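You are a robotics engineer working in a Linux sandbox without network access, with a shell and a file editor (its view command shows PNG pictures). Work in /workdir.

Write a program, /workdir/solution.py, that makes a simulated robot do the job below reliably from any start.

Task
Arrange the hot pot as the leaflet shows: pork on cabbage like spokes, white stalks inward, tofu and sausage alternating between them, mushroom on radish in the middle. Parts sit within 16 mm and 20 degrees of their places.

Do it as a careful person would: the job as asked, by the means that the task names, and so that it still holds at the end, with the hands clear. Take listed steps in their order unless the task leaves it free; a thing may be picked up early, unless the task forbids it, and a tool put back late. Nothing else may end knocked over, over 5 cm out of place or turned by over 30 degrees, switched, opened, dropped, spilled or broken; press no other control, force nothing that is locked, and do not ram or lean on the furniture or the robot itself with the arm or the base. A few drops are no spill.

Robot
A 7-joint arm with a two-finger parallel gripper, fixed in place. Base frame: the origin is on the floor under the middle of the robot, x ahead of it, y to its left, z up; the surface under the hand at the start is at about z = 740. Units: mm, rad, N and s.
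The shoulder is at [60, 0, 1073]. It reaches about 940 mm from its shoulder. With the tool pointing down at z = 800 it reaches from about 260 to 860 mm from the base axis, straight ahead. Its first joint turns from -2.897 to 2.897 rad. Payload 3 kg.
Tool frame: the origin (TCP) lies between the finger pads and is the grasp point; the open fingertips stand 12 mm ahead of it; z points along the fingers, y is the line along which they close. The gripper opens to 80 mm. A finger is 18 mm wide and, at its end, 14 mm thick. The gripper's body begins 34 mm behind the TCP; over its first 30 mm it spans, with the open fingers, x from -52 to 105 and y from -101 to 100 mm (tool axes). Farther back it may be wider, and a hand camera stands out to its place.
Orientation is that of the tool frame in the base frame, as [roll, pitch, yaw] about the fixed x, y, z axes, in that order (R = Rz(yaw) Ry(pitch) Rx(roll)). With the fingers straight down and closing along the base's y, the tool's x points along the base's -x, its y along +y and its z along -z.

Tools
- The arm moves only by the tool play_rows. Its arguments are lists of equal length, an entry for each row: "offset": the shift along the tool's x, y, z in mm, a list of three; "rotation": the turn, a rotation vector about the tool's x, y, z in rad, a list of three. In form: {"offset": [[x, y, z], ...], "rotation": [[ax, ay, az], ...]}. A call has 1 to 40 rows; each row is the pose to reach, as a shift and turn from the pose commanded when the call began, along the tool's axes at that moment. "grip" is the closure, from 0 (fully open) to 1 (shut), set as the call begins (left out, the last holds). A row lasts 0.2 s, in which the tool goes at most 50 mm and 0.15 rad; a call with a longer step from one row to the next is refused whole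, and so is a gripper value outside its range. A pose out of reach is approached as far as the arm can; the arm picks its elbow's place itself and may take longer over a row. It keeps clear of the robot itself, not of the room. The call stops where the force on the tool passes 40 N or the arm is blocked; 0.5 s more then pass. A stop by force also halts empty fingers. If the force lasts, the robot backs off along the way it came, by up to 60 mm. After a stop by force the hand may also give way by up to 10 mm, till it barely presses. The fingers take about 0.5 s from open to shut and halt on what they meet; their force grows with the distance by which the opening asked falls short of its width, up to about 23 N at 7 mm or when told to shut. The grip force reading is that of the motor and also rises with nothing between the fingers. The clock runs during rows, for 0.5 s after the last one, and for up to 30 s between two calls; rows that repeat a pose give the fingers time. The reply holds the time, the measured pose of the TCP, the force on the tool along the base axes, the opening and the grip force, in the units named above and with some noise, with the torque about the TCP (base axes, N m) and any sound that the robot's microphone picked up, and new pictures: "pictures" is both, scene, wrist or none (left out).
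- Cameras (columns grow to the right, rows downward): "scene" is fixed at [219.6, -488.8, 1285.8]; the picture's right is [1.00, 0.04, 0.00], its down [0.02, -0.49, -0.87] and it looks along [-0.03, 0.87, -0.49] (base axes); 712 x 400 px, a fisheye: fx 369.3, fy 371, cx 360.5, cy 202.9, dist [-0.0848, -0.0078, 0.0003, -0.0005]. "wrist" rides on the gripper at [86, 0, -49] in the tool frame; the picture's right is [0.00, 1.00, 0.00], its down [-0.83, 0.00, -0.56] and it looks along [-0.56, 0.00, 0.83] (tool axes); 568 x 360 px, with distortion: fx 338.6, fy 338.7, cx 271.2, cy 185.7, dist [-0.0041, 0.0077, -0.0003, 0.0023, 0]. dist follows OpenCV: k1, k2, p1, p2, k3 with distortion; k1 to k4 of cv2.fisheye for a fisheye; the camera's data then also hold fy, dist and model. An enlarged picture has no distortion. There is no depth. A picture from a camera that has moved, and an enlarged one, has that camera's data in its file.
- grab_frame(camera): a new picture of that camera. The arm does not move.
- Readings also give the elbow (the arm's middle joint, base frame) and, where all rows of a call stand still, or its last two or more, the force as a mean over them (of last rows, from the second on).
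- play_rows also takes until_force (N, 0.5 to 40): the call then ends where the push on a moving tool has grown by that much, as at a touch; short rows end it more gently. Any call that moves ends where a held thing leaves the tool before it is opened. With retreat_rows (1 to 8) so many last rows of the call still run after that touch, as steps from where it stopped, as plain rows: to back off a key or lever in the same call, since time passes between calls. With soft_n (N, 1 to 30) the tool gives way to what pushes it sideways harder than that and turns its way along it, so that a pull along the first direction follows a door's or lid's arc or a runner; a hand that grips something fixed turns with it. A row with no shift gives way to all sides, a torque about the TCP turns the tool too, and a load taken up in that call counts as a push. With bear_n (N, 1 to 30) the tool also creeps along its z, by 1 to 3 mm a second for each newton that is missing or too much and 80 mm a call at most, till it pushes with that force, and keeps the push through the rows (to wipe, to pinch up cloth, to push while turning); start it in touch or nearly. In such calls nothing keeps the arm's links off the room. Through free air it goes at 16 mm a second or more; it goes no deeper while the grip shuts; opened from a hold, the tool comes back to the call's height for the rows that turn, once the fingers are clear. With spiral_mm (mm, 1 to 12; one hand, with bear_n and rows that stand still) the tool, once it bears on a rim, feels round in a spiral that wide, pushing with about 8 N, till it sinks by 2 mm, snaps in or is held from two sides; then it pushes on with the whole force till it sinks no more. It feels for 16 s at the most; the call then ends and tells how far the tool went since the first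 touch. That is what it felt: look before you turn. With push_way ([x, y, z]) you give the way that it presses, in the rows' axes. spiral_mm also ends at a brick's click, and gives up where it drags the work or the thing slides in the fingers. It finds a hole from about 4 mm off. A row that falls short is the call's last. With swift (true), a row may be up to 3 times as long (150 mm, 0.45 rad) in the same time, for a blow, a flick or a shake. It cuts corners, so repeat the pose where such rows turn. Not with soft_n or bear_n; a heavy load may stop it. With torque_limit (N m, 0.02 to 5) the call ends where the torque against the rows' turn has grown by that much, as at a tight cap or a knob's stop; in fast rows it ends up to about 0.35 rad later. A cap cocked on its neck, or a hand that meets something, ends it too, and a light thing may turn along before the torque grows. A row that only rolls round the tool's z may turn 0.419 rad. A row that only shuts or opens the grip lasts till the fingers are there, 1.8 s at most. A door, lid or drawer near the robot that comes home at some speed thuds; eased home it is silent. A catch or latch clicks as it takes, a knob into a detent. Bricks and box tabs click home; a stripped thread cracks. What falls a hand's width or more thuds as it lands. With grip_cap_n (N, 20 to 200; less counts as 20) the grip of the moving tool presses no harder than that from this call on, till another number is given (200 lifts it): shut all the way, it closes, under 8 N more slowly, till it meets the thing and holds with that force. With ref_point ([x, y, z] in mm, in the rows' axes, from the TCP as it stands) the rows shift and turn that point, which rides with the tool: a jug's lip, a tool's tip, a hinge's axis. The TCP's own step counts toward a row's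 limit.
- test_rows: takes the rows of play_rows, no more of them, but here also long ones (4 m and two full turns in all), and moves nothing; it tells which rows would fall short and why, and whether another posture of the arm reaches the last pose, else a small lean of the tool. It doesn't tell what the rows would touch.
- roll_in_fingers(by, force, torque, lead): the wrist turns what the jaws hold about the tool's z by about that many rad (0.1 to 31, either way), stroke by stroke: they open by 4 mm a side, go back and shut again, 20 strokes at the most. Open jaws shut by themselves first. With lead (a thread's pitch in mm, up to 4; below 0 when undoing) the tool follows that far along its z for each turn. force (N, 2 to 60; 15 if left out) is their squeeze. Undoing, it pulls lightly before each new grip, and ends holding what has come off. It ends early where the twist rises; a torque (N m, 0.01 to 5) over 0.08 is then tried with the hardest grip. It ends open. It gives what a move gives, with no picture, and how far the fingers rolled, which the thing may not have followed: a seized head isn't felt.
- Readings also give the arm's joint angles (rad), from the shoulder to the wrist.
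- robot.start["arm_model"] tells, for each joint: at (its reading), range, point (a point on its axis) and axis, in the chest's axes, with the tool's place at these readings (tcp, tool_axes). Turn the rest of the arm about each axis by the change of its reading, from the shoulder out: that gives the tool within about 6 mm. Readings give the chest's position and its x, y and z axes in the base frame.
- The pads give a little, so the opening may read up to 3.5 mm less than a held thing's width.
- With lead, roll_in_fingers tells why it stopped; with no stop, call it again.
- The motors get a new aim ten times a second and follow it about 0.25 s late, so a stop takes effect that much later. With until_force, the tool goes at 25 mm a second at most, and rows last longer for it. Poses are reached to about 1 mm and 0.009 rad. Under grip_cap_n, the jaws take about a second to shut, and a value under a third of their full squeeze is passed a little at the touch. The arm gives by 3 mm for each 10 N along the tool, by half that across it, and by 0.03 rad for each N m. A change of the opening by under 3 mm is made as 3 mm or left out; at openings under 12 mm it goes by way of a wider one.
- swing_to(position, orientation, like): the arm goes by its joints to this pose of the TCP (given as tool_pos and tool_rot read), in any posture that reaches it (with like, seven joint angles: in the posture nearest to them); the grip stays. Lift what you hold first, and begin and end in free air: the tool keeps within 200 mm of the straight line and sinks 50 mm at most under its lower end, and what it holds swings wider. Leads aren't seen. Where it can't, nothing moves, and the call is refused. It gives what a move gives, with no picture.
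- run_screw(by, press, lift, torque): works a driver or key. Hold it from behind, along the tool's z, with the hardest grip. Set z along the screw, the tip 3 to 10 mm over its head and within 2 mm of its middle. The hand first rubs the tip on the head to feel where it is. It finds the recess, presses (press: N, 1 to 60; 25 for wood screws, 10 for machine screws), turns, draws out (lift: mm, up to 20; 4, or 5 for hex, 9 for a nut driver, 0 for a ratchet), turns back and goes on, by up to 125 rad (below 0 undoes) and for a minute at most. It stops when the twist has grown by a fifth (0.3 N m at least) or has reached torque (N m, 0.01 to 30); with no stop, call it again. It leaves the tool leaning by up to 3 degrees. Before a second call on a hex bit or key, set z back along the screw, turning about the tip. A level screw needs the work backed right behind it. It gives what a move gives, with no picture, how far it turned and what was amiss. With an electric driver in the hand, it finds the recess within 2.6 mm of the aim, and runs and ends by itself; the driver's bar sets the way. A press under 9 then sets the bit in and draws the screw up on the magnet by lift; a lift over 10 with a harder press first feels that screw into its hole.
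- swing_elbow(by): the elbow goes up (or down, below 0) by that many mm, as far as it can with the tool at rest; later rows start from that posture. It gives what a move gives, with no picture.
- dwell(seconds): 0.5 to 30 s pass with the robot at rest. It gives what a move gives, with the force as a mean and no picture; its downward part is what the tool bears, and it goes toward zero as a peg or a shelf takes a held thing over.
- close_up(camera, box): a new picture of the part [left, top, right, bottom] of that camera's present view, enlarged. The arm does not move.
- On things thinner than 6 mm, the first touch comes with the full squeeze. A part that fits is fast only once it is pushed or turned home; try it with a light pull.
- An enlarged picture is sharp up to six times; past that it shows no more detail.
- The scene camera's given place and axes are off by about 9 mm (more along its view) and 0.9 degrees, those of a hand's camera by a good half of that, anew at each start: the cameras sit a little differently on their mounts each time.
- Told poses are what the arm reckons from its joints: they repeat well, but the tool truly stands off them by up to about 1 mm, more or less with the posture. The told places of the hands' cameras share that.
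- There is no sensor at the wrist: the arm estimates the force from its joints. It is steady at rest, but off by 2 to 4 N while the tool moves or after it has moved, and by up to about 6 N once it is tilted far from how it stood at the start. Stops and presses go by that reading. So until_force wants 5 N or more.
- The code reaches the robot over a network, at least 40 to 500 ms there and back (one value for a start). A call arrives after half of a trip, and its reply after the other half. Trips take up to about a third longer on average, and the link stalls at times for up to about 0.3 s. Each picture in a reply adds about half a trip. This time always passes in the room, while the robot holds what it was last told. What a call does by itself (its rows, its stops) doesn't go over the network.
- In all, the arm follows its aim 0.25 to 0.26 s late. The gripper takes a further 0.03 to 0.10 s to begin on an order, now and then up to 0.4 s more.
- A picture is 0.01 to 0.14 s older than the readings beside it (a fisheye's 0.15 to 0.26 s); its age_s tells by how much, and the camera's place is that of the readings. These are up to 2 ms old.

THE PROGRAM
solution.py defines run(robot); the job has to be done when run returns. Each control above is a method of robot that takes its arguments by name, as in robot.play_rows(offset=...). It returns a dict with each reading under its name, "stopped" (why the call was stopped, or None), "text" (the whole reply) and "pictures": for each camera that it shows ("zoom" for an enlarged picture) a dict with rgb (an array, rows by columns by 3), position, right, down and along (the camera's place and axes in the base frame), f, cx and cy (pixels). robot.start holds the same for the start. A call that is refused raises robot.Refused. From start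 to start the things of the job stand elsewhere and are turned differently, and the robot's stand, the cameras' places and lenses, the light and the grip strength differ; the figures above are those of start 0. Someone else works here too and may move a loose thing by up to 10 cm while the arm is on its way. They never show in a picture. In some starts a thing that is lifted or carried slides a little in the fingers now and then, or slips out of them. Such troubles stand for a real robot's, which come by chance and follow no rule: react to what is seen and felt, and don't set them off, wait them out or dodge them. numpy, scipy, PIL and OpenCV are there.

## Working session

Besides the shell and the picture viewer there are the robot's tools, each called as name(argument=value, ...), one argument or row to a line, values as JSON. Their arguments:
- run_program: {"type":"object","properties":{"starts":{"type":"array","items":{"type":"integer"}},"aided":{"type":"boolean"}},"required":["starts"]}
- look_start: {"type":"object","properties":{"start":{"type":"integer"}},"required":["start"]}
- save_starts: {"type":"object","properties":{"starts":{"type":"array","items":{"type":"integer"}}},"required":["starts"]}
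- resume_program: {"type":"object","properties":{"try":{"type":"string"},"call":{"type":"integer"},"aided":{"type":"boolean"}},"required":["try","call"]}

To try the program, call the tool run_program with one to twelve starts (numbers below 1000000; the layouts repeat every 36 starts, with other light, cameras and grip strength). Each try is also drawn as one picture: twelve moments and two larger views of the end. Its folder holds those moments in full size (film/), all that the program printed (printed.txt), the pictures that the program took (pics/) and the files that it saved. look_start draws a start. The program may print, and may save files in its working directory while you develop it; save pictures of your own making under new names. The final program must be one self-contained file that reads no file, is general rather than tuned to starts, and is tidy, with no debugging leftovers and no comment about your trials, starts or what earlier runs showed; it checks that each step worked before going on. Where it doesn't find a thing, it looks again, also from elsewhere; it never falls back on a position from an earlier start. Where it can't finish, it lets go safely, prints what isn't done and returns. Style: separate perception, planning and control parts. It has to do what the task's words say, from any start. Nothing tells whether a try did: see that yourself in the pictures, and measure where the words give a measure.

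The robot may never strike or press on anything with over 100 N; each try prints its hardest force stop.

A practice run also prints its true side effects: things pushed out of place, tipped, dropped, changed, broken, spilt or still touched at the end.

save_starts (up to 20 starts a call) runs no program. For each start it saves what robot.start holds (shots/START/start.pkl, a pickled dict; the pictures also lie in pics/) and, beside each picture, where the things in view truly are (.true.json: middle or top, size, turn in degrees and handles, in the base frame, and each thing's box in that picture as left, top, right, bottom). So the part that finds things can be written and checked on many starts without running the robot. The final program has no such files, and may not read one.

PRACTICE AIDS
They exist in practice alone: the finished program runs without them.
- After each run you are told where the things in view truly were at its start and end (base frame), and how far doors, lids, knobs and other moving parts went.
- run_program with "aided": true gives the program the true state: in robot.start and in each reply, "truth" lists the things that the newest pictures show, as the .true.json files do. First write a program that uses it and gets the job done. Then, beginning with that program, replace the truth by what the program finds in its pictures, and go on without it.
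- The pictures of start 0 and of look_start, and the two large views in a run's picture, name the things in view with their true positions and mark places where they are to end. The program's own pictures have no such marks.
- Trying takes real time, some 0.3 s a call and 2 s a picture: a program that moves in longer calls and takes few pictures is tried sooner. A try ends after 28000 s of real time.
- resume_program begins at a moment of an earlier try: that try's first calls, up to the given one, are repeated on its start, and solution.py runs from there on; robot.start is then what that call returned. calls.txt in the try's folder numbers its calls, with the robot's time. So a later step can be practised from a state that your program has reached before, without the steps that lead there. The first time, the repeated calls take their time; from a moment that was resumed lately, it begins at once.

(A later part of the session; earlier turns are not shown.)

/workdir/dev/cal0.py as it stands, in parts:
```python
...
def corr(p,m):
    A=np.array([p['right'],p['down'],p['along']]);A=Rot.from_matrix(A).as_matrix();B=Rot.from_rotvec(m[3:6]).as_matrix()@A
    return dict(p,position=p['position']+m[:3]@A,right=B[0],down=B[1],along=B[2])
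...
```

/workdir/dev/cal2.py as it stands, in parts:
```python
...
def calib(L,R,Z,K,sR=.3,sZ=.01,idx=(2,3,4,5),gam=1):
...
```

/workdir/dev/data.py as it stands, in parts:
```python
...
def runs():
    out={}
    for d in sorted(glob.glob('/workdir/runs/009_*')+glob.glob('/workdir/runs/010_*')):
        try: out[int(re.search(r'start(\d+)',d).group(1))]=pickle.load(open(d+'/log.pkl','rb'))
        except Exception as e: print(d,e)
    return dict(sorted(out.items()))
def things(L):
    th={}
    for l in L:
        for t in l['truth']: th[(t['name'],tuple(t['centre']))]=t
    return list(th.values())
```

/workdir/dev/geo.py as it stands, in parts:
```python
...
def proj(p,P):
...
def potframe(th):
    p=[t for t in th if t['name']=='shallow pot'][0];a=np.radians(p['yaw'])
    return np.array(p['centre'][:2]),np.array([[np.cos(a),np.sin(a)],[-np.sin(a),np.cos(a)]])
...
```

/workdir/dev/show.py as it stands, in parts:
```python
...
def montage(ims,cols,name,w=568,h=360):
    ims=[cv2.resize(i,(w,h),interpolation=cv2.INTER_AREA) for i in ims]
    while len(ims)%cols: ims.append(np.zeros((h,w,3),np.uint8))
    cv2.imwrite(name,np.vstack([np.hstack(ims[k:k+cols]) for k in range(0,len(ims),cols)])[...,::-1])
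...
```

View /workdir/dev/m.png

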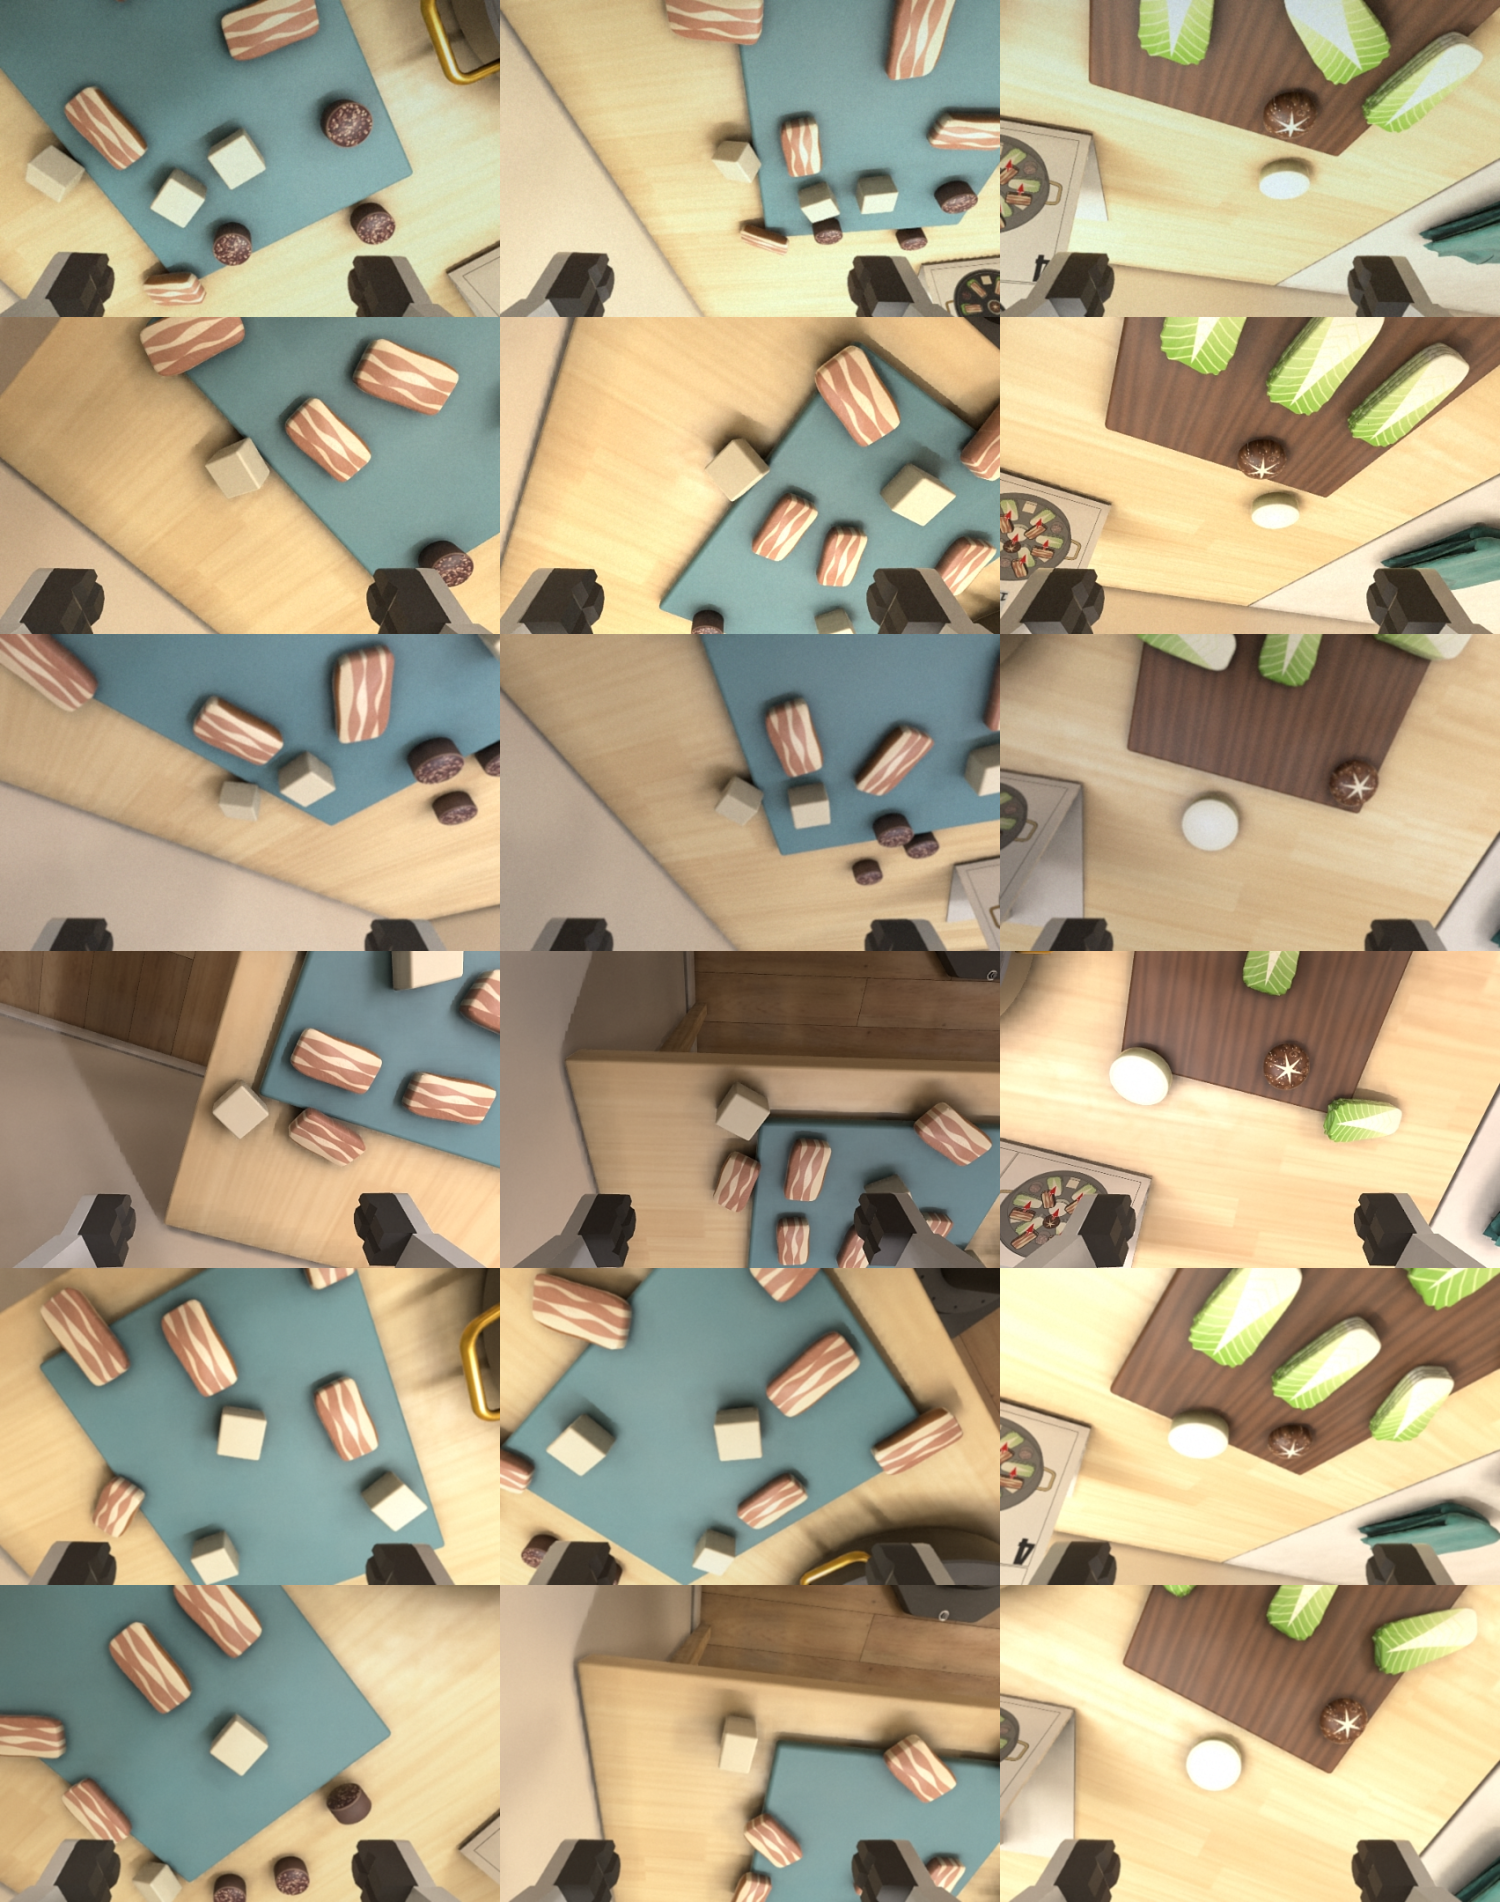

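```bash
cd /workdir && cat > dev/mk.py <<'E'
# cache calibrated, undistorted views
from cal2 import *
out={}
for s,L in runs().items():
    x,c,e,n,F=calib(L,148.9,791,[-7,40,10,7.4,10],.2,.01);out[s]=x
pickle.dump(out,open('dev/mounts.pkl','wb'))
E
python3 dev/mk.py && cat > dev/c1.py <<'E'
from cal2 import *
from PIL import Image,ImageDraw
M=pickle.load(open('dev/mounts.pkl','rb'));R=runs()
rng=np.random.default_rng(0);S={}
for s,L in R.items():
    th=things(L);c,A=potframe(th)
    for i,l in enumerate(L[:-1]):
        p=corr(l['pic'],M[s]);im=cv2.GaussianBlur(p['rgb'],(0,0),.8)
        def add(k,P):
            q=proj(p,P);ok=(q[:,0]>2)&(q[:,0]<565)&(q[:,1]>2)&(q[:,1]<270)&((P-p['position'])@p['along']>50);q=q[ok].round().astype(int)
            S.setdefault((s,k),[]).append(np.c_[im[q[:,1],q[:,0]],np.full(len(q),i)])
        uv=np.r_[rng.uniform([-520,-170],[-490,300],(30,2)),rng.uniform([520,-170],[550,300],(30,2)),rng.uniform([-180,-185],[180,-165],(40,2)),rng.uniform([150,130],[190,190],(20,2)),rng.uniform([-190,130],[-150,190],(20,2))]
        add('wood',np.c_[c+uv@A,np.full(len(uv),740)])
        uv=rng.uniform(-80,80,(40,2));add('pot',np.c_[c+uv@A,np.full(len(uv),746)])
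        for t in th:
            if t['name'][0] in'cptb' and t.get('tilt',99)<40 and 'shirt' not in t['name'] and 'cloth' not in t['name']:
                sz=np.array(t['size']);P=rng.uniform(-.3,.3,(12,3))*sz;P[:,2]=sz[2]/2*(t['tilt']<3)
                add(t['name'].split()[0],Rot.from_euler('z',t['yaw'],degrees=True).apply(P)+t['centre'])
S={k:np.vstack(v).astype(float) for k,v in S.items()};pickle.dump(S,open('dev/cols.pkl','wb'))
col=dict(wood=(200,130,0),pot=(0,0,0),cabbage=(0,200,0),pork=(255,0,0),tofu=(0,120,255),blood=(200,0,200))
ims=[]
for s in(15,20,12,16,21,3):
    a=np.full((330,500,3),255,np.uint8);b=a.copy();d=a.copy()
    for k,cl in col.items():
        v=S[s,k][:,:3]+4;x=np.log(v[:,0]/v[:,1]);y=np.log(v[:,2]/v[:,1])
        for im,X,Y in((a,150+x*600,100-y*350),(b,v[:,1]*1.9,100-y*350),(d,v[:,1]*1.9,250-x*500)):
            X=X.astype(int).clip(0,499);Y=Y.astype(int).clip(0,329);im[Y,X]=cl
    ims.append(np.hstack([a,b,d]))
cv2.imwrite('dev/m.png',np.vstack(ims)[...,::-1])
E
python3 dev/c1.py
```

```text
(no output)
```

View /workdir/dev/m.png

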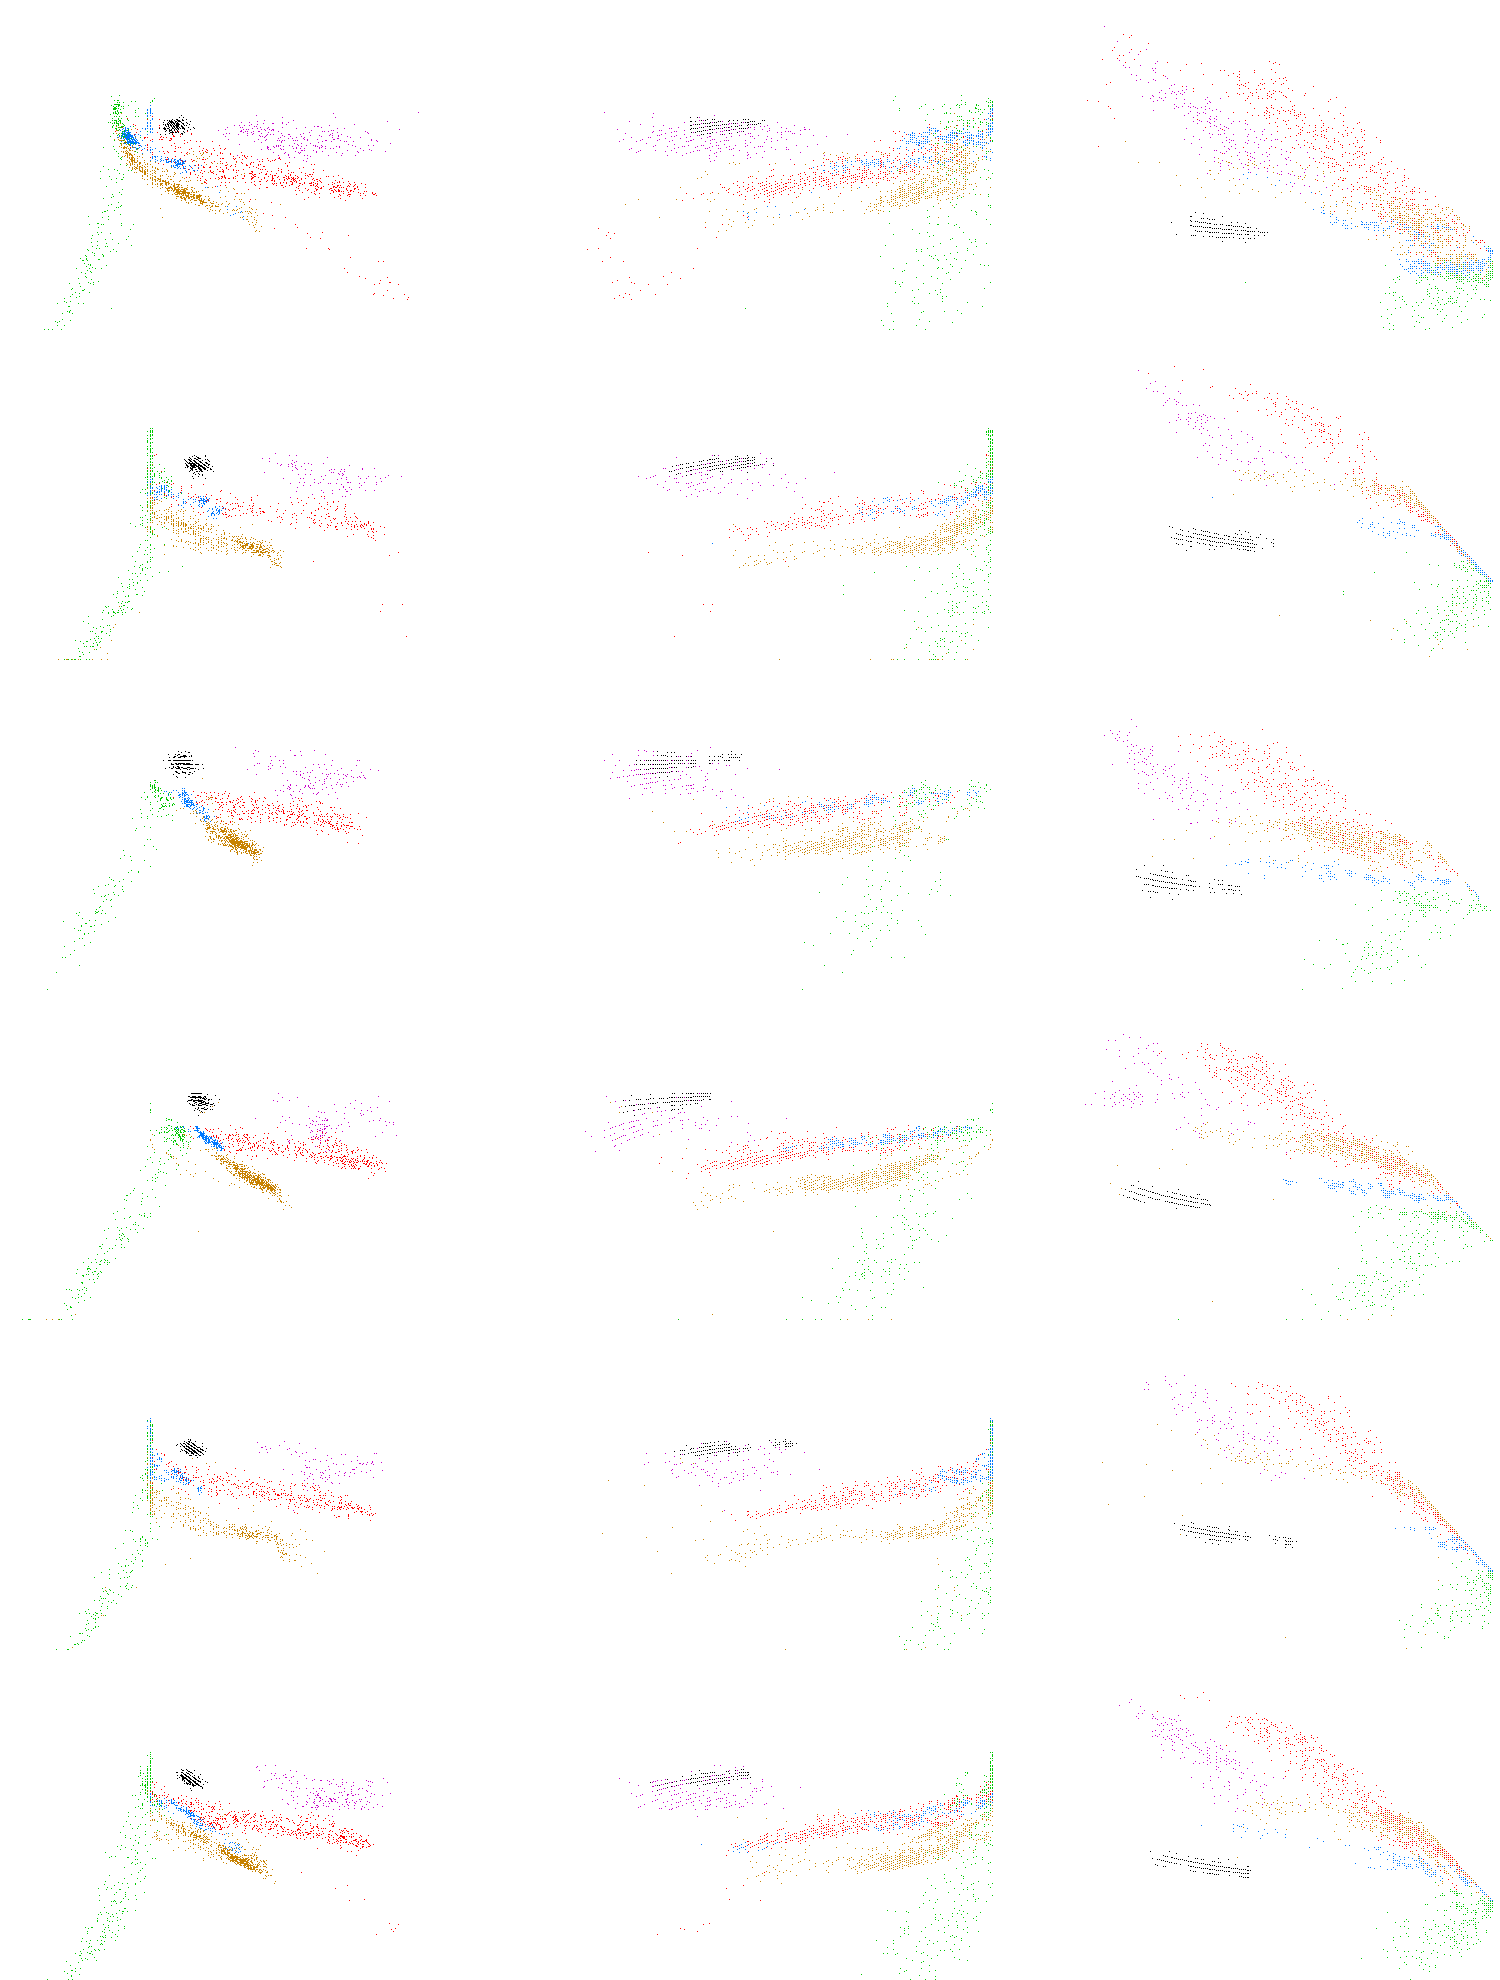

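```bash
cd /workdir && cat > dev/c2.py <<'E'
from cal2 import *
M=pickle.load(open('dev/mounts.pkl','rb'));R=runs()
def palette(pics):
    px=np.vstack([cv2.GaussianBlur(p['rgb'],(0,0),1)[::4,::4].reshape(-1,3) for p in pics]).astype(float)+1
    G=px[:,1];lb=np.log(px[:,2]/G);lr=np.log(px[:,0]/G)
    ok=(G>90)&(lb<-.1)&(lb>-.6)&(lr>-.08)&(lr<.35)
    g=np.arange(256.);levels=np.arange(100,256,8.);n=[];vb=[];vr=[]
    b0=np.median(lb[ok&(G>150)&(G<215)])
    ok&=(lb<b0+.06+np.maximum(G-200,0)*.003)&(lb>b0-.15)
    for l in levels:
        k=ok&(abs(G-l)<=4);n.append(k.sum());vb.append(np.median(lb[k]) if k.any() else 0);vr.append(np.median(lr[k]) if k.any() else 0)
    k=np.array(n)>60
    return np.exp(np.interp(g,levels[k],np.array(vr)[k]))*g,np.exp(np.interp(g,levels[k],np.array(vb)[k]))*g
def feat(rgb,pal):
    G=rgb[...,1];r=np.interp(G,np.arange(256),pal[0]);b=np.interp(G,np.arange(256),pal[1]);s=np.maximum(G-b,8)+4
    return (rgb[...,0]-np.minimum(r,255))/s,(rgb[...,2]-b)/s
if __name__=='__main__':
  S=pickle.load(open('dev/cols.pkl','rb'));P={}
  for s,L in R.items():
    P[s]=pal=palette([l['pic'] for l in L[2:11]]);t=''
    for k in('wood','tofu','pork','blood','pot'):
        r,b=feat(S[s,k][:,:3],pal);t+=' %s r%5.2f %5.2f b%5.2f %5.2f'%(k[:4],*np.percentile(r,[10,90]),*np.percentile(b,[10,90]))
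    print('%2d'%s,t)
  pickle.dump(P,open('dev/pal.pkl','wb'))
  from show import montage
  ims=[]
  for s in(15,20,12,16,21,3):
    L=R[s];a=[l for l in L if l.get('thing',{}).get('name','').startswith('tofu')];v=[l for l in L if l.get('thing',{}).get('name','')=='veg']
    for l in(a[1],L[7],v[1]):
        im=cv2.GaussianBlur(l['pic']['rgb'].astype(np.float32),(0,0),.8);r,b=feat(im,P[s]);ims.append(np.dstack([128+r*120,im[...,1]*.7,60+b*220]).clip(0,255).astype(np.uint8))
  montage(ims,3,'dev/m.png',500,317)
E
python3 dev/c2.py
```

```text
 1  wood r-0.11  0.11 b-0.10  0.10 tofu r-0.32 -0.17 b 0.24  0.36 pork r-0.08  0.65 b 0.12  0.35 bloo r-0.00  0.54 b 0.31  0.65 pot r-0.64 -0.54 b 0.60  0.76
 2  wood r-0.16  0.08 b-0.08  0.08 tofu r-0.26 -0.19 b 0.22  0.31 pork r-0.05  0.52 b 0.10  0.30 bloo r-0.18  0.48 b 0.27  0.58 pot r-0.91 -0.72 b 0.45  0.67
 3  wood r-0.10  0.09 b-0.10  0.10 tofu r-0.32  0.00 b 0.10  0.34 pork r-0.05  0.60 b 0.12  0.34 bloo r-0.05  0.45 b 0.31  0.59 pot r-0.93 -0.66 b 0.51  0.67
 5  wood r-0.13  0.09 b-0.11  0.09 tofu r-0.28 -0.17 b 0.25  0.42 pork r-0.08  0.65 b 0.11  0.34 bloo r-0.05  0.43 b 0.46  0.67 pot r-0.78 -0.67 b 0.56  0.68
 6  wood r-0.10  0.07 b-0.07  0.08 tofu r-0.31 -0.02 b 0.17  0.32 pork r-0.04  0.61 b 0.10  0.31 bloo r-0.11  0.33 b 0.36  0.58 pot r-0.79 -0.65 b 0.50  0.63
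 7  wood r-0.17  0.10 b-0.10  0.16 tofu r-0.30 -0.02 b 0.15  0.42 pork r-0.05  0.58 b 0.08  0.36 bloo r-0.07  0.30 b 0.28  0.49 pot r-0.80 -0.51 b 0.48  0.62
12  wood r-0.09  0.13 b-0.10  0.12 tofu r-0.37 -0.16 b 0.25  0.46 pork r-0.03  0.72 b 0.18  0.41 bloo r-0.04  0.56 b 0.50  0.83 pot r-0.82 -0.64 b 0.70  0.88
13  wood r-0.06  0.09 b-0.08  0.05 tofu r-0.36 -0.22 b 0.23  0.30 pork r-0.11  0.60 b 0.11  0.31 bloo r-0.06  0.42 b 0.21  0.54 pot r-0.75 -0.61 b 0.47  0.61
14  wood r-0.09  0.09 b-0.10  0.09 tofu r-0.34 -0.23 b 0.27  0.42 pork r-0.14  0.68 b 0.14  0.40 bloo r-0.02  0.49 b 0.47  0.71 pot r-0.73 -0.61 b 0.64  0.78
15  wood r-0.26  0.11 b-0.12  0.30 tofu r-0.38  0.02 b 0.23  0.55 pork r-0.09  0.70 b 0.03  0.40 bloo r-0.08  0.43 b 0.38  0.62 pot r-0.83 -0.60 b 0.57  0.67
16  wood r-0.07  0.13 b-0.11  0.07 tofu r-0.35  0.04 b 0.18  0.39 pork r-0.06  0.81 b 0.14  0.38 bloo r 0.12  0.63 b 0.35  0.66 pot r-0.72 -0.60 b 0.66  0.80
17  wood r-0.11  0.10 b-0.11  0.17 tofu r-0.22  0.02 b 0.22  0.38 pork r-0.04  0.66 b 0.08  0.30 bloo r 0.08  0.52 b 0.29  0.52 pot r-0.69 -0.52 b 0.47  0.54
18  wood r-0.03  0.07 b-0.08  0.12 tofu r-0.28  0.00 b 0.10  0.31 pork r-0.06  0.65 b 0.09  0.28 bloo r-0.05  0.39 b 0.25  0.53 pot r-0.76 -0.61 b 0.48  0.59
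19  wood r-0.07  0.11 b-0.08  0.04 tofu r-0.38 -0.18 b 0.23  0.33 pork r-0.05  0.65 b 0.11  0.31 bloo r 0.15  0.65 b 0.34  0.50 pot r-0.53 -0.44 b 0.51  0.64
20  wood r-0.04  0.04 b-0.11  0.11 tofu r-0.28  0.03 b 0.19  0.31 pork r-0.05  0.62 b 0.08  0.32 bloo r-0.12  0.34 b 0.35  0.59 pot r-0.84 -0.68 b 0.52  0.62
21  wood r-0.02  0.08 b-0.17  0.27 tofu r-0.20  0.02 b 0.23  0.77 pork r-0.03  0.66 b 0.09  0.38 bloo r-0.06  0.39 b 0.36  0.62 pot r-0.78 -0.64 b 0.58  0.67
```

View /workdir/dev/m.png

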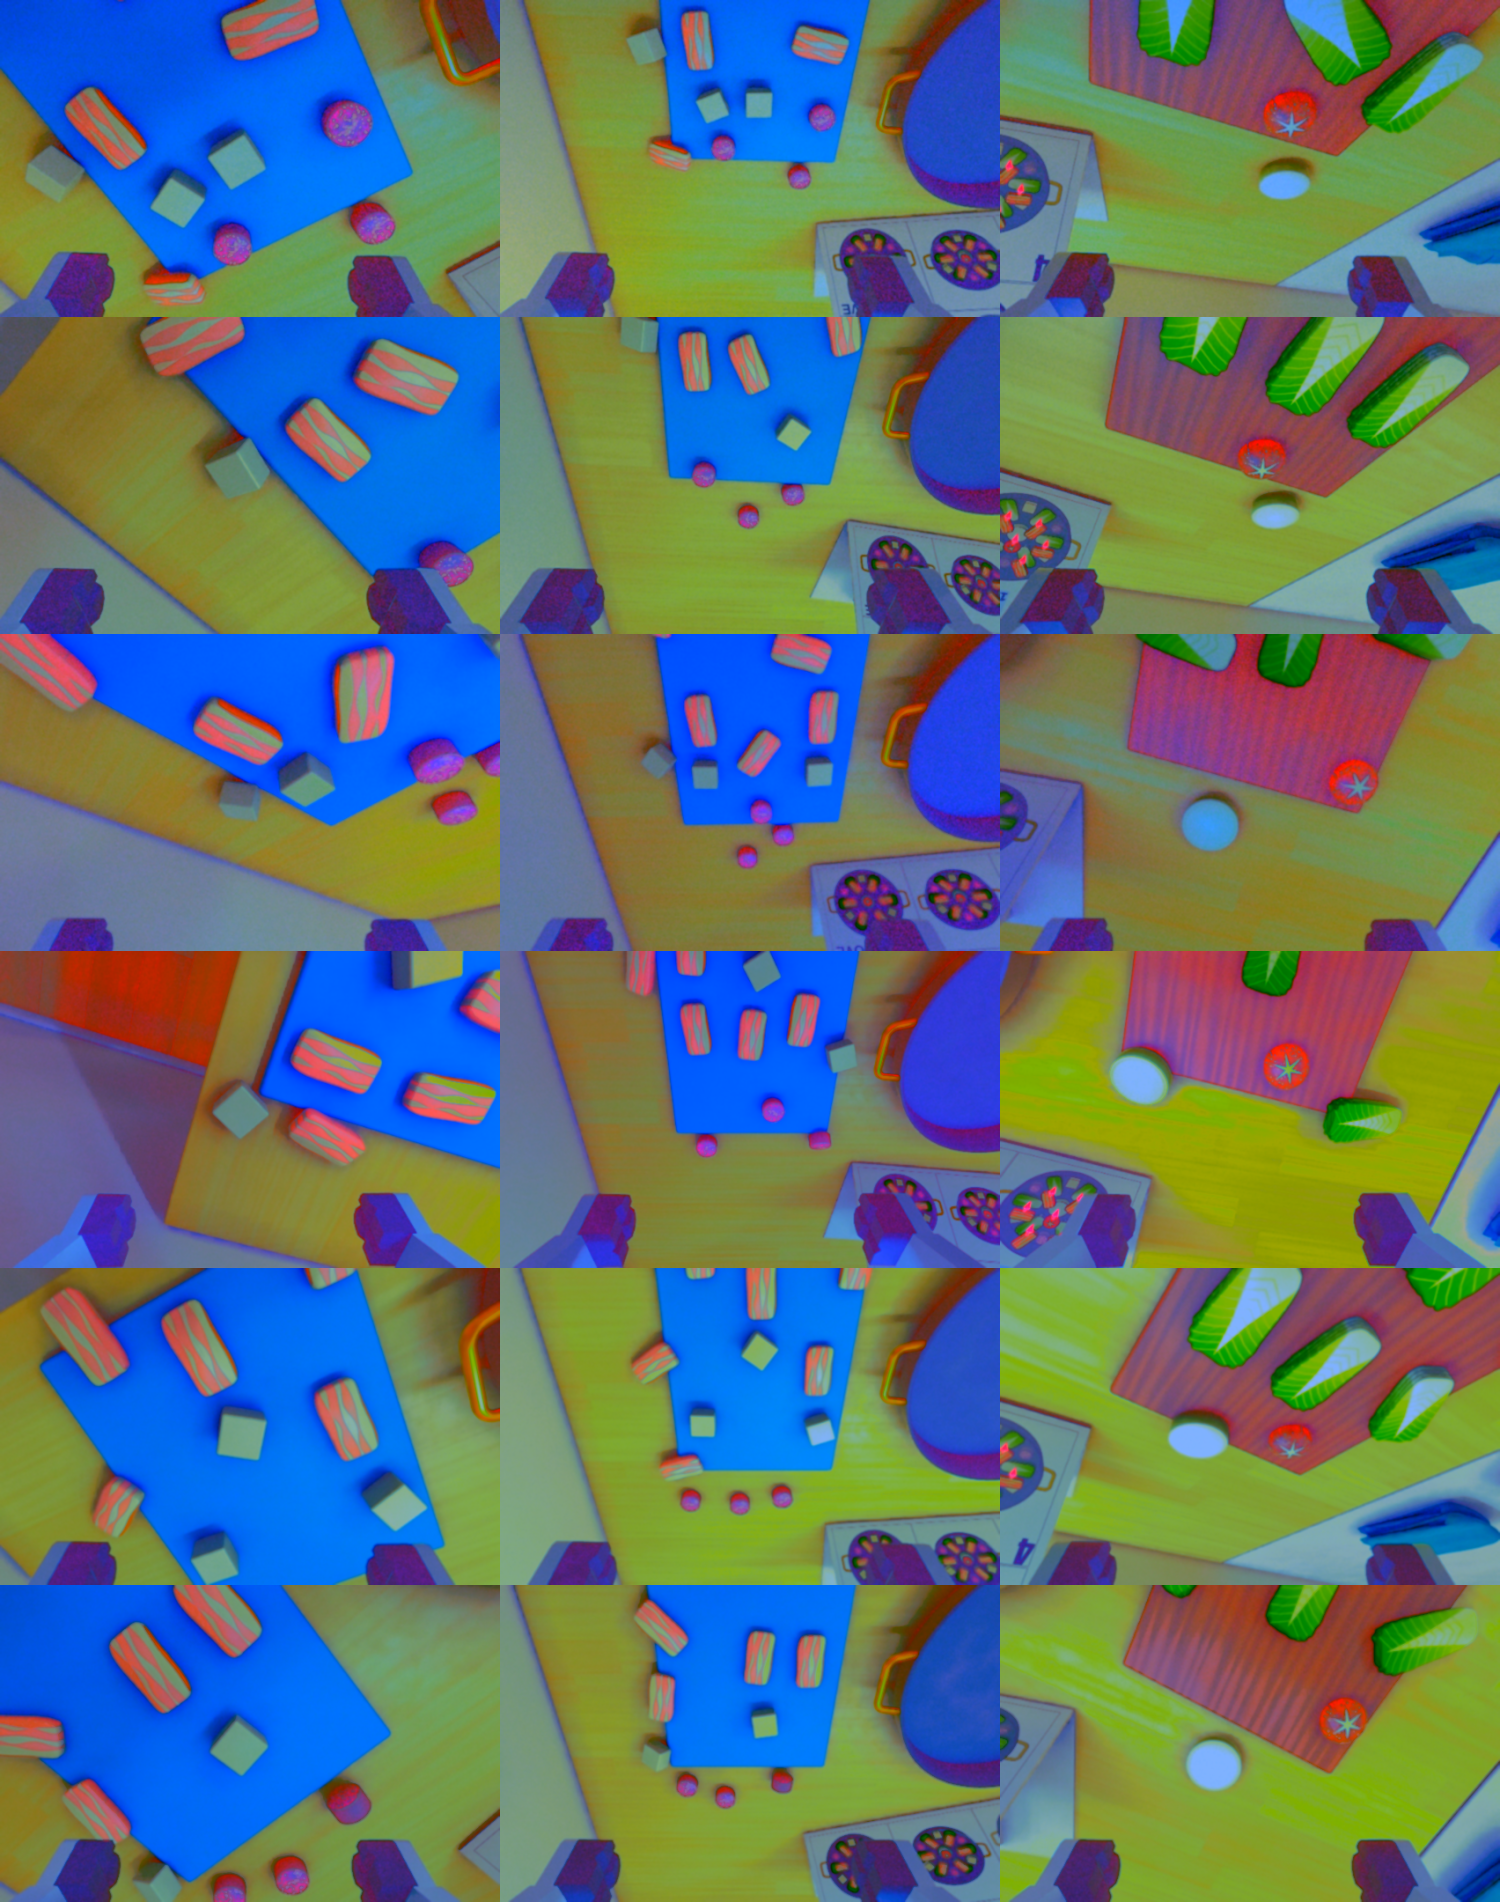

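```bash
cd /workdir && cat > dev/t1.py <<'E'
from cal2 import *
M=pickle.load(open('dev/mounts.pkl','rb'));R=runs();T={};ex={}
for s,L in R.items():
    for l in L:
        t=l.get('thing')
        if not t or t.get('tilt',9)>1: continue
        p=corr(l['pic'],M[s]);n=t['name']
        x,y=np.meshgrid(np.arange(-50,50,.25),np.arange(30,-30,-.25));P=np.dstack([x,y,x*0+t['size'][2]/2])
        P=Rot.from_euler('z',t['yaw'],degrees=True).apply(P.reshape(-1,3))+t['centre'];q=proj(p,P).reshape(*x.shape,2).astype(np.float32)
        o=cv2.remap(p['rgb'],q[...,0],q[...,1],cv2.INTER_CUBIC);T.setdefault(n,[]).append(o)
rows=[]
for n,v in T.items():
    m=np.mean(v,0).astype(np.uint8);ims=[m,v[1],v[len(v)//2],v[-3]]
    for x in range(0,400,40): m[::4,x]=(255,0,0)
    for y in range(0,240,40): m[y,::4]=(255,0,0)
    rows.append(np.hstack(ims));print(n,len(v))
cv2.imwrite('dev/m.png',np.vstack(rows)[...,::-1])
E
python3 dev/t1.py
```

```text
cabbage stack 48
tofu cube 39
pork slice 42
blood sausage slice 39
```

View /workdir/dev/m.png

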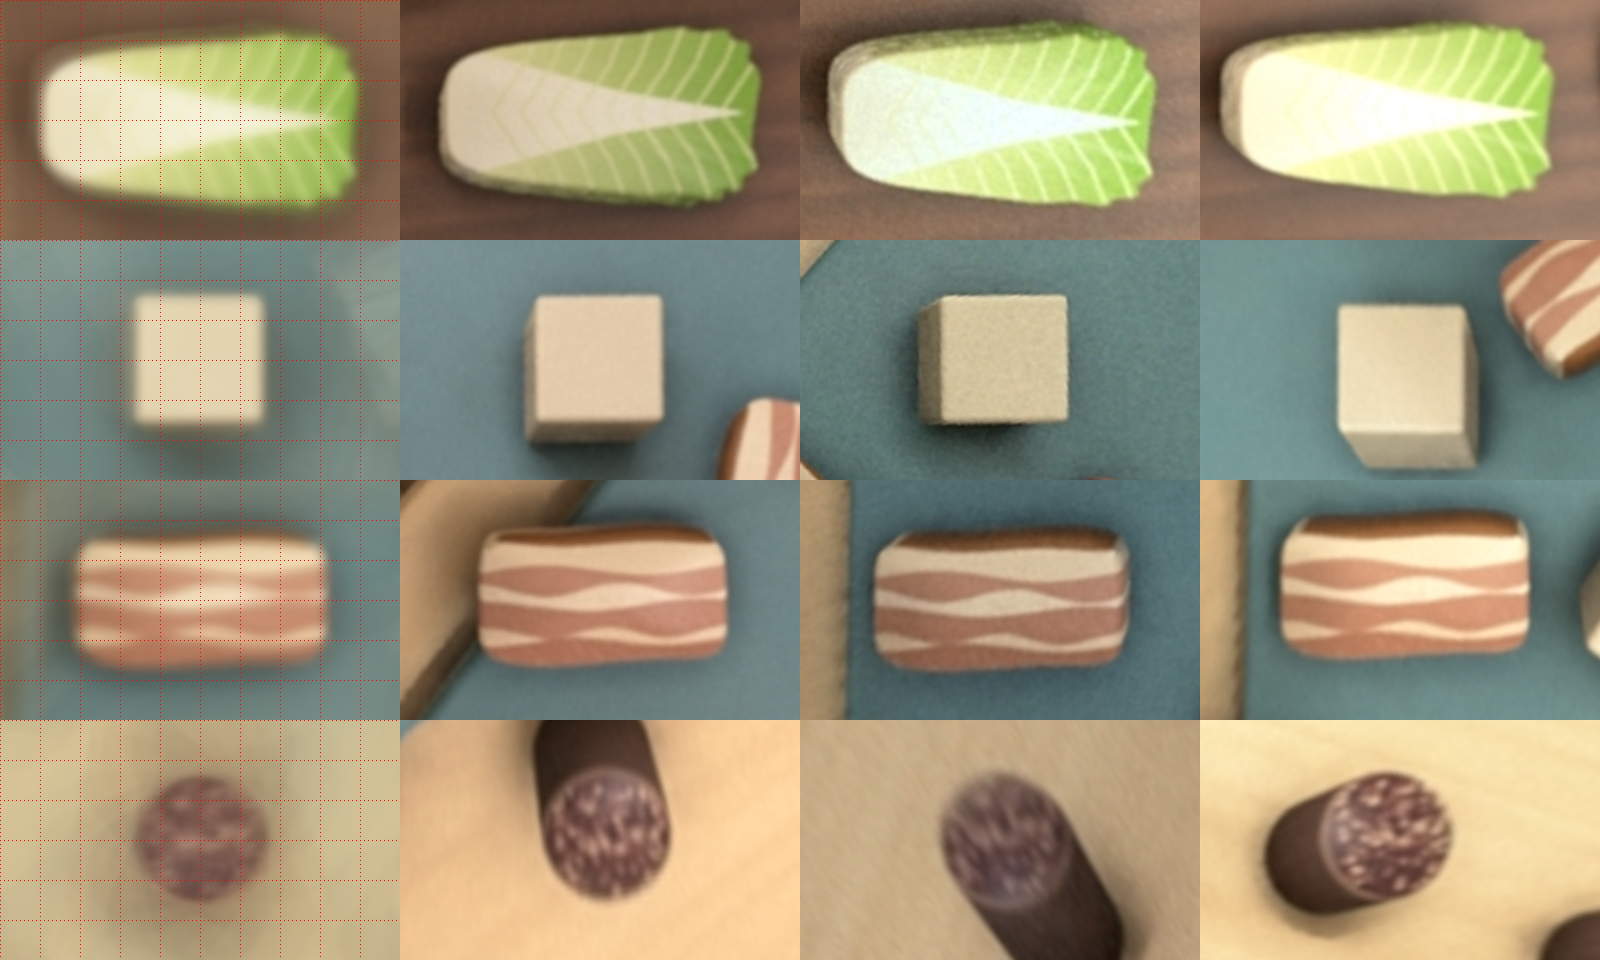

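```bash
cd /workdir && python3 - <<'E'
import pickle,cv2,numpy as np,glob
for d in ['runs/005_start4','runs/004_start1','runs/008_start0']:
    try:
        L=pickle.load(open(d+'/log.pkl','rb'));print(d,[l['tag'] for l in L])
    except Exception as e: print(d,e)
L=pickle.load(open('runs/005_start4/log.pkl','rb'))
cv2.imwrite('dev/m.png',cv2.resize(L[-1]['pic']['rgb'],None,fx=2.5,fy=2.5,interpolation=cv2.INTER_CUBIC)[...,::-1])
E
ls runs/003_start10/pics runs/002_start1/pics | head -30
```

```text
runs/005_start4 ['hand', 'hand', 'hand', 'w', 'w', 'leaf', 'leaf']
runs/004_start1 ['survey', 'survey', 'survey', 'survey', 'survey', 'near', 'near', 'near', 'near', 'near', 'near', 'near', 'near', 'leaf', 'scene']
runs/008_start0 ['start', 'lookout', 'pot', 'pot', 'pot', 'pot', 'survey', 'survey', 'survey', 'survey', 'survey', 'scene']
runs/002_start1/pics:
000_scene.json
000_scene.png
000_wrist.json
000_wrist.png

runs/003_start10/pics:
000_scene.json
000_scene.png
000_wrist.json
000_wrist.png
001_zoom.json
001_zoom.png
002_zoom.json
002_zoom.png
003_zoom.json
003_zoom.png
004_zoom.json
004_zoom.png
005_zoom.json
005_zoom.png
006_zoom.json
006_zoom.png
```

View /workdir/dev/m.png

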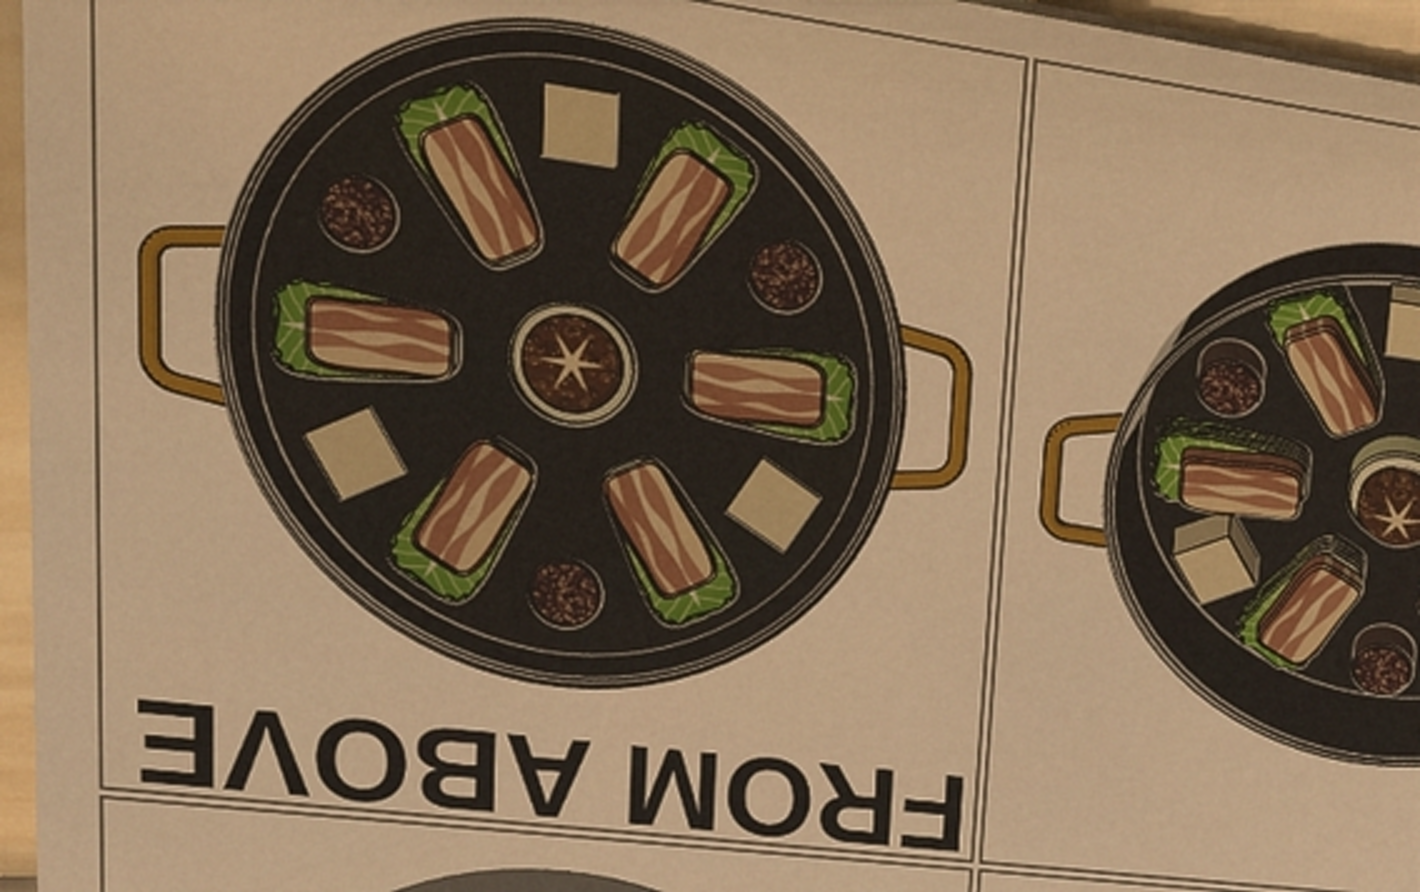

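```bash
mkdir -p /workdir/src && cd /workdir
cat > dev/c3.py <<'E'
from c2 import *
from scipy.cluster.vq import kmeans2
P=pickle.load(open('dev/pal.pkl','rb'));rng=np.random.default_rng(0);S={}
def hullmask(p,P3,er):
    m=np.zeros((360,568),np.uint8)
    if ((P3-p['position'])@p['along']).min()<30: return m>0
    cv2.fillConvexPoly(m,cv2.convexHull(proj(p,P3).round().astype(np.int32)),1);m[268:]=0
    return cv2.erode(m,np.ones((er,er),np.uint8))>0
a=np.linspace(0,6.28,16)
OUT=dict(cabbage=[(x,y*k) for x,y in[(-39,9),(-35,14),(-28,16.5),(24,21),(33,18),(38.5,11)] for k in(1,-1)],pork=[(x*k,y*j) for x,y in[(31,11),(26,16)] for k in(1,-1) for j in(1,-1)],tofu=[(16*k,16*j) for k in(1,-1) for j in(1,-1)],blood=np.c_[np.cos(a),np.sin(a)]*16.5)
for s,L in R.items():
    th=things(L);c,A=potframe(th);lv=np.median(pickle.load(open('dev/cols.pkl','rb'))[s,'wood'][:,1])
    for i,l in enumerate(L[:-1]):
        p=corr(l['pic'],M[s]);im=cv2.GaussianBlur(p['rgb'].astype(np.float32),(0,0),.8);r,b=feat(im,P[s]);F=np.dstack([r,b,np.log((im[...,1]+4)/lv)]);un=im.max(2)<248
        def add(k,m,n=60):
            v=F[m&un]
            if len(v): S.setdefault(k,[]).append(v[rng.integers(len(v),size=min(n,len(v)))])
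        def rect(u0,u1,v0,v1,z): return hullmask(p,np.c_[c+np.array([[u0,v0],[u1,v0],[u0,v1],[u1,v1]])@A,[z]*4],1)
        t=l.get('thing')
        if t and t.get('tilt',9)<1:
            k=t['name'].split()[0];o=np.array(OUT[k]);h=t['size'][2]/2;P3=np.r_[np.c_[o,o[:,0]*0+h],np.c_[o,o[:,0]*0-h]]
            add(k,hullmask(p,Rot.from_euler('z',t['yaw'],degrees=True).apply(P3)+t['centre'],7),300)
        add('teal',rect(260,400,-90,90,752)&(r<-1));m=rect(-400,-260,-90,90,752)&(r>.1)&(F[...,2]<-.25);add('brown',cv2.erode(m.astype(np.uint8),np.ones((5,5)))>0)
        pot=hullmask(p,np.c_[c+np.c_[np.cos(a),np.sin(a)]*145,[791]*16],3);add('pot',pot)
        add('wood',(rect(-190,190,-190,190,740))&~hullmask(p,np.c_[c+np.c_[np.cos(a),np.sin(a)]*190,[791]*16],1)&(b<.25)&(r<.35)&(r>-.35))
        if i==8: add('paper',rect(-150,150,250,330,745),600)
        if i==7: add('wall',rect(640,700,0,200,740),600)
        if t and t['name']=='veg':
            from scipy import ndimage
            m=ndimage.binary_opening((b>.4)&(F[...,2]>-.05)&rect(-480,-200,90,250,760),np.ones((23,23)));add('radish',m,200)
            m=ndimage.binary_opening(ndimage.binary_closing((r>.75)&rect(-480,-200,60,230,760),np.ones((3,3))),np.ones((7,7)));add('mush',ndimage.binary_closing(m,np.ones((13,13))),200)
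for k,v in S.items():
    v=np.vstack(v);n=dict(cabbage=5,pork=4,tofu=2,blood=3,paper=3,mush=3,pot=2,wood=2).get(k,1)
    cen,lab=kmeans2(v*[1,1,.5],n,minit='++',seed=0);print(k,len(v))
    for j in range(n): w=v[lab==j];print('   %.2f'%(len(w)/len(v)),w.mean(0),w.std(0))
E
python3 dev/c3.py
```

```text
teal 18269
   1.00 [-1.4   0.84 -0.39] [0.14 0.11 0.17]
pot 12138
   0.12 [-0.39  0.34 -1.51] [0.17 0.13 0.23]
   0.88 [-0.71  0.6  -0.74] [0.1  0.09 0.14]
wood 19376
   0.10 [-0.11 -0.09 -0.62] [0.12 0.14 0.32]
   0.90 [-0.01  0.03 -0.05] [0.08 0.08 0.12]
brown 12623
   1.00 [ 0.25  0.06 -0.79] [0.12 0.14 0.2 ]
wall 9000
   1.00 [-0.15  0.32 -0.03] [0.07 0.05 0.05]
paper 9600
   0.58 [-0.18  0.32 -0.24] [0.16 0.15 0.23]
   0.01 [ 1.03  0.04 -0.92] [0.69 0.11 0.23]
   0.41 [-0.46  0.13 -1.08] [0.25 0.24 0.33]
radish 4613
   1.00 [-0.31  0.62  0.17] [0.11 0.14 0.07]
mush 4467
   0.33 [ 0.82 -0.21 -1.14] [0.14 0.1  0.18]
   0.41 [ 0.97 -0.39 -1.47] [0.11 0.08 0.19]
   0.26 [ 1.13 -0.56 -1.81] [0.11 0.09 0.21]
cabbage 14400
   0.17 [-0.47 -0.23  0.02] [0.15 0.12 0.19]
   0.26 [-0.29  0.3   0.09] [0.12 0.12 0.13]
   0.20 [-1.12 -0.89 -0.1 ] [0.15 0.14 0.19]
   0.11 [-0.52 -0.63  0.07] [0.13 0.14 0.09]
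   0.27 [-0.84 -0.56 -0.03] [0.1  0.12 0.17]
tofu 11700
   0.75 [-0.26  0.3   0.  ] [0.07 0.07 0.12]
   0.25 [-0.61  0.2  -0.64] [0.15 0.1  0.21]
pork 12600
   0.29 [-0.09  0.26 -0.08] [0.17 0.09 0.25]
   0.24 [ 0.26  0.2  -0.25] [0.11 0.1  0.19]
   0.41 [ 0.6   0.15 -0.4 ] [0.12 0.07 0.13]
   0.05 [ 0.58 -0.35 -0.89] [0.24 0.18 0.23]
blood 11700
   0.02 [-1.12  0.61 -1.04] [0.31 0.19 0.6 ]
   0.30 [ 0.33  0.02 -1.46] [0.21 0.18 0.27]
   0.68 [ 0.12  0.45 -0.79] [0.21 0.13 0.26]
```

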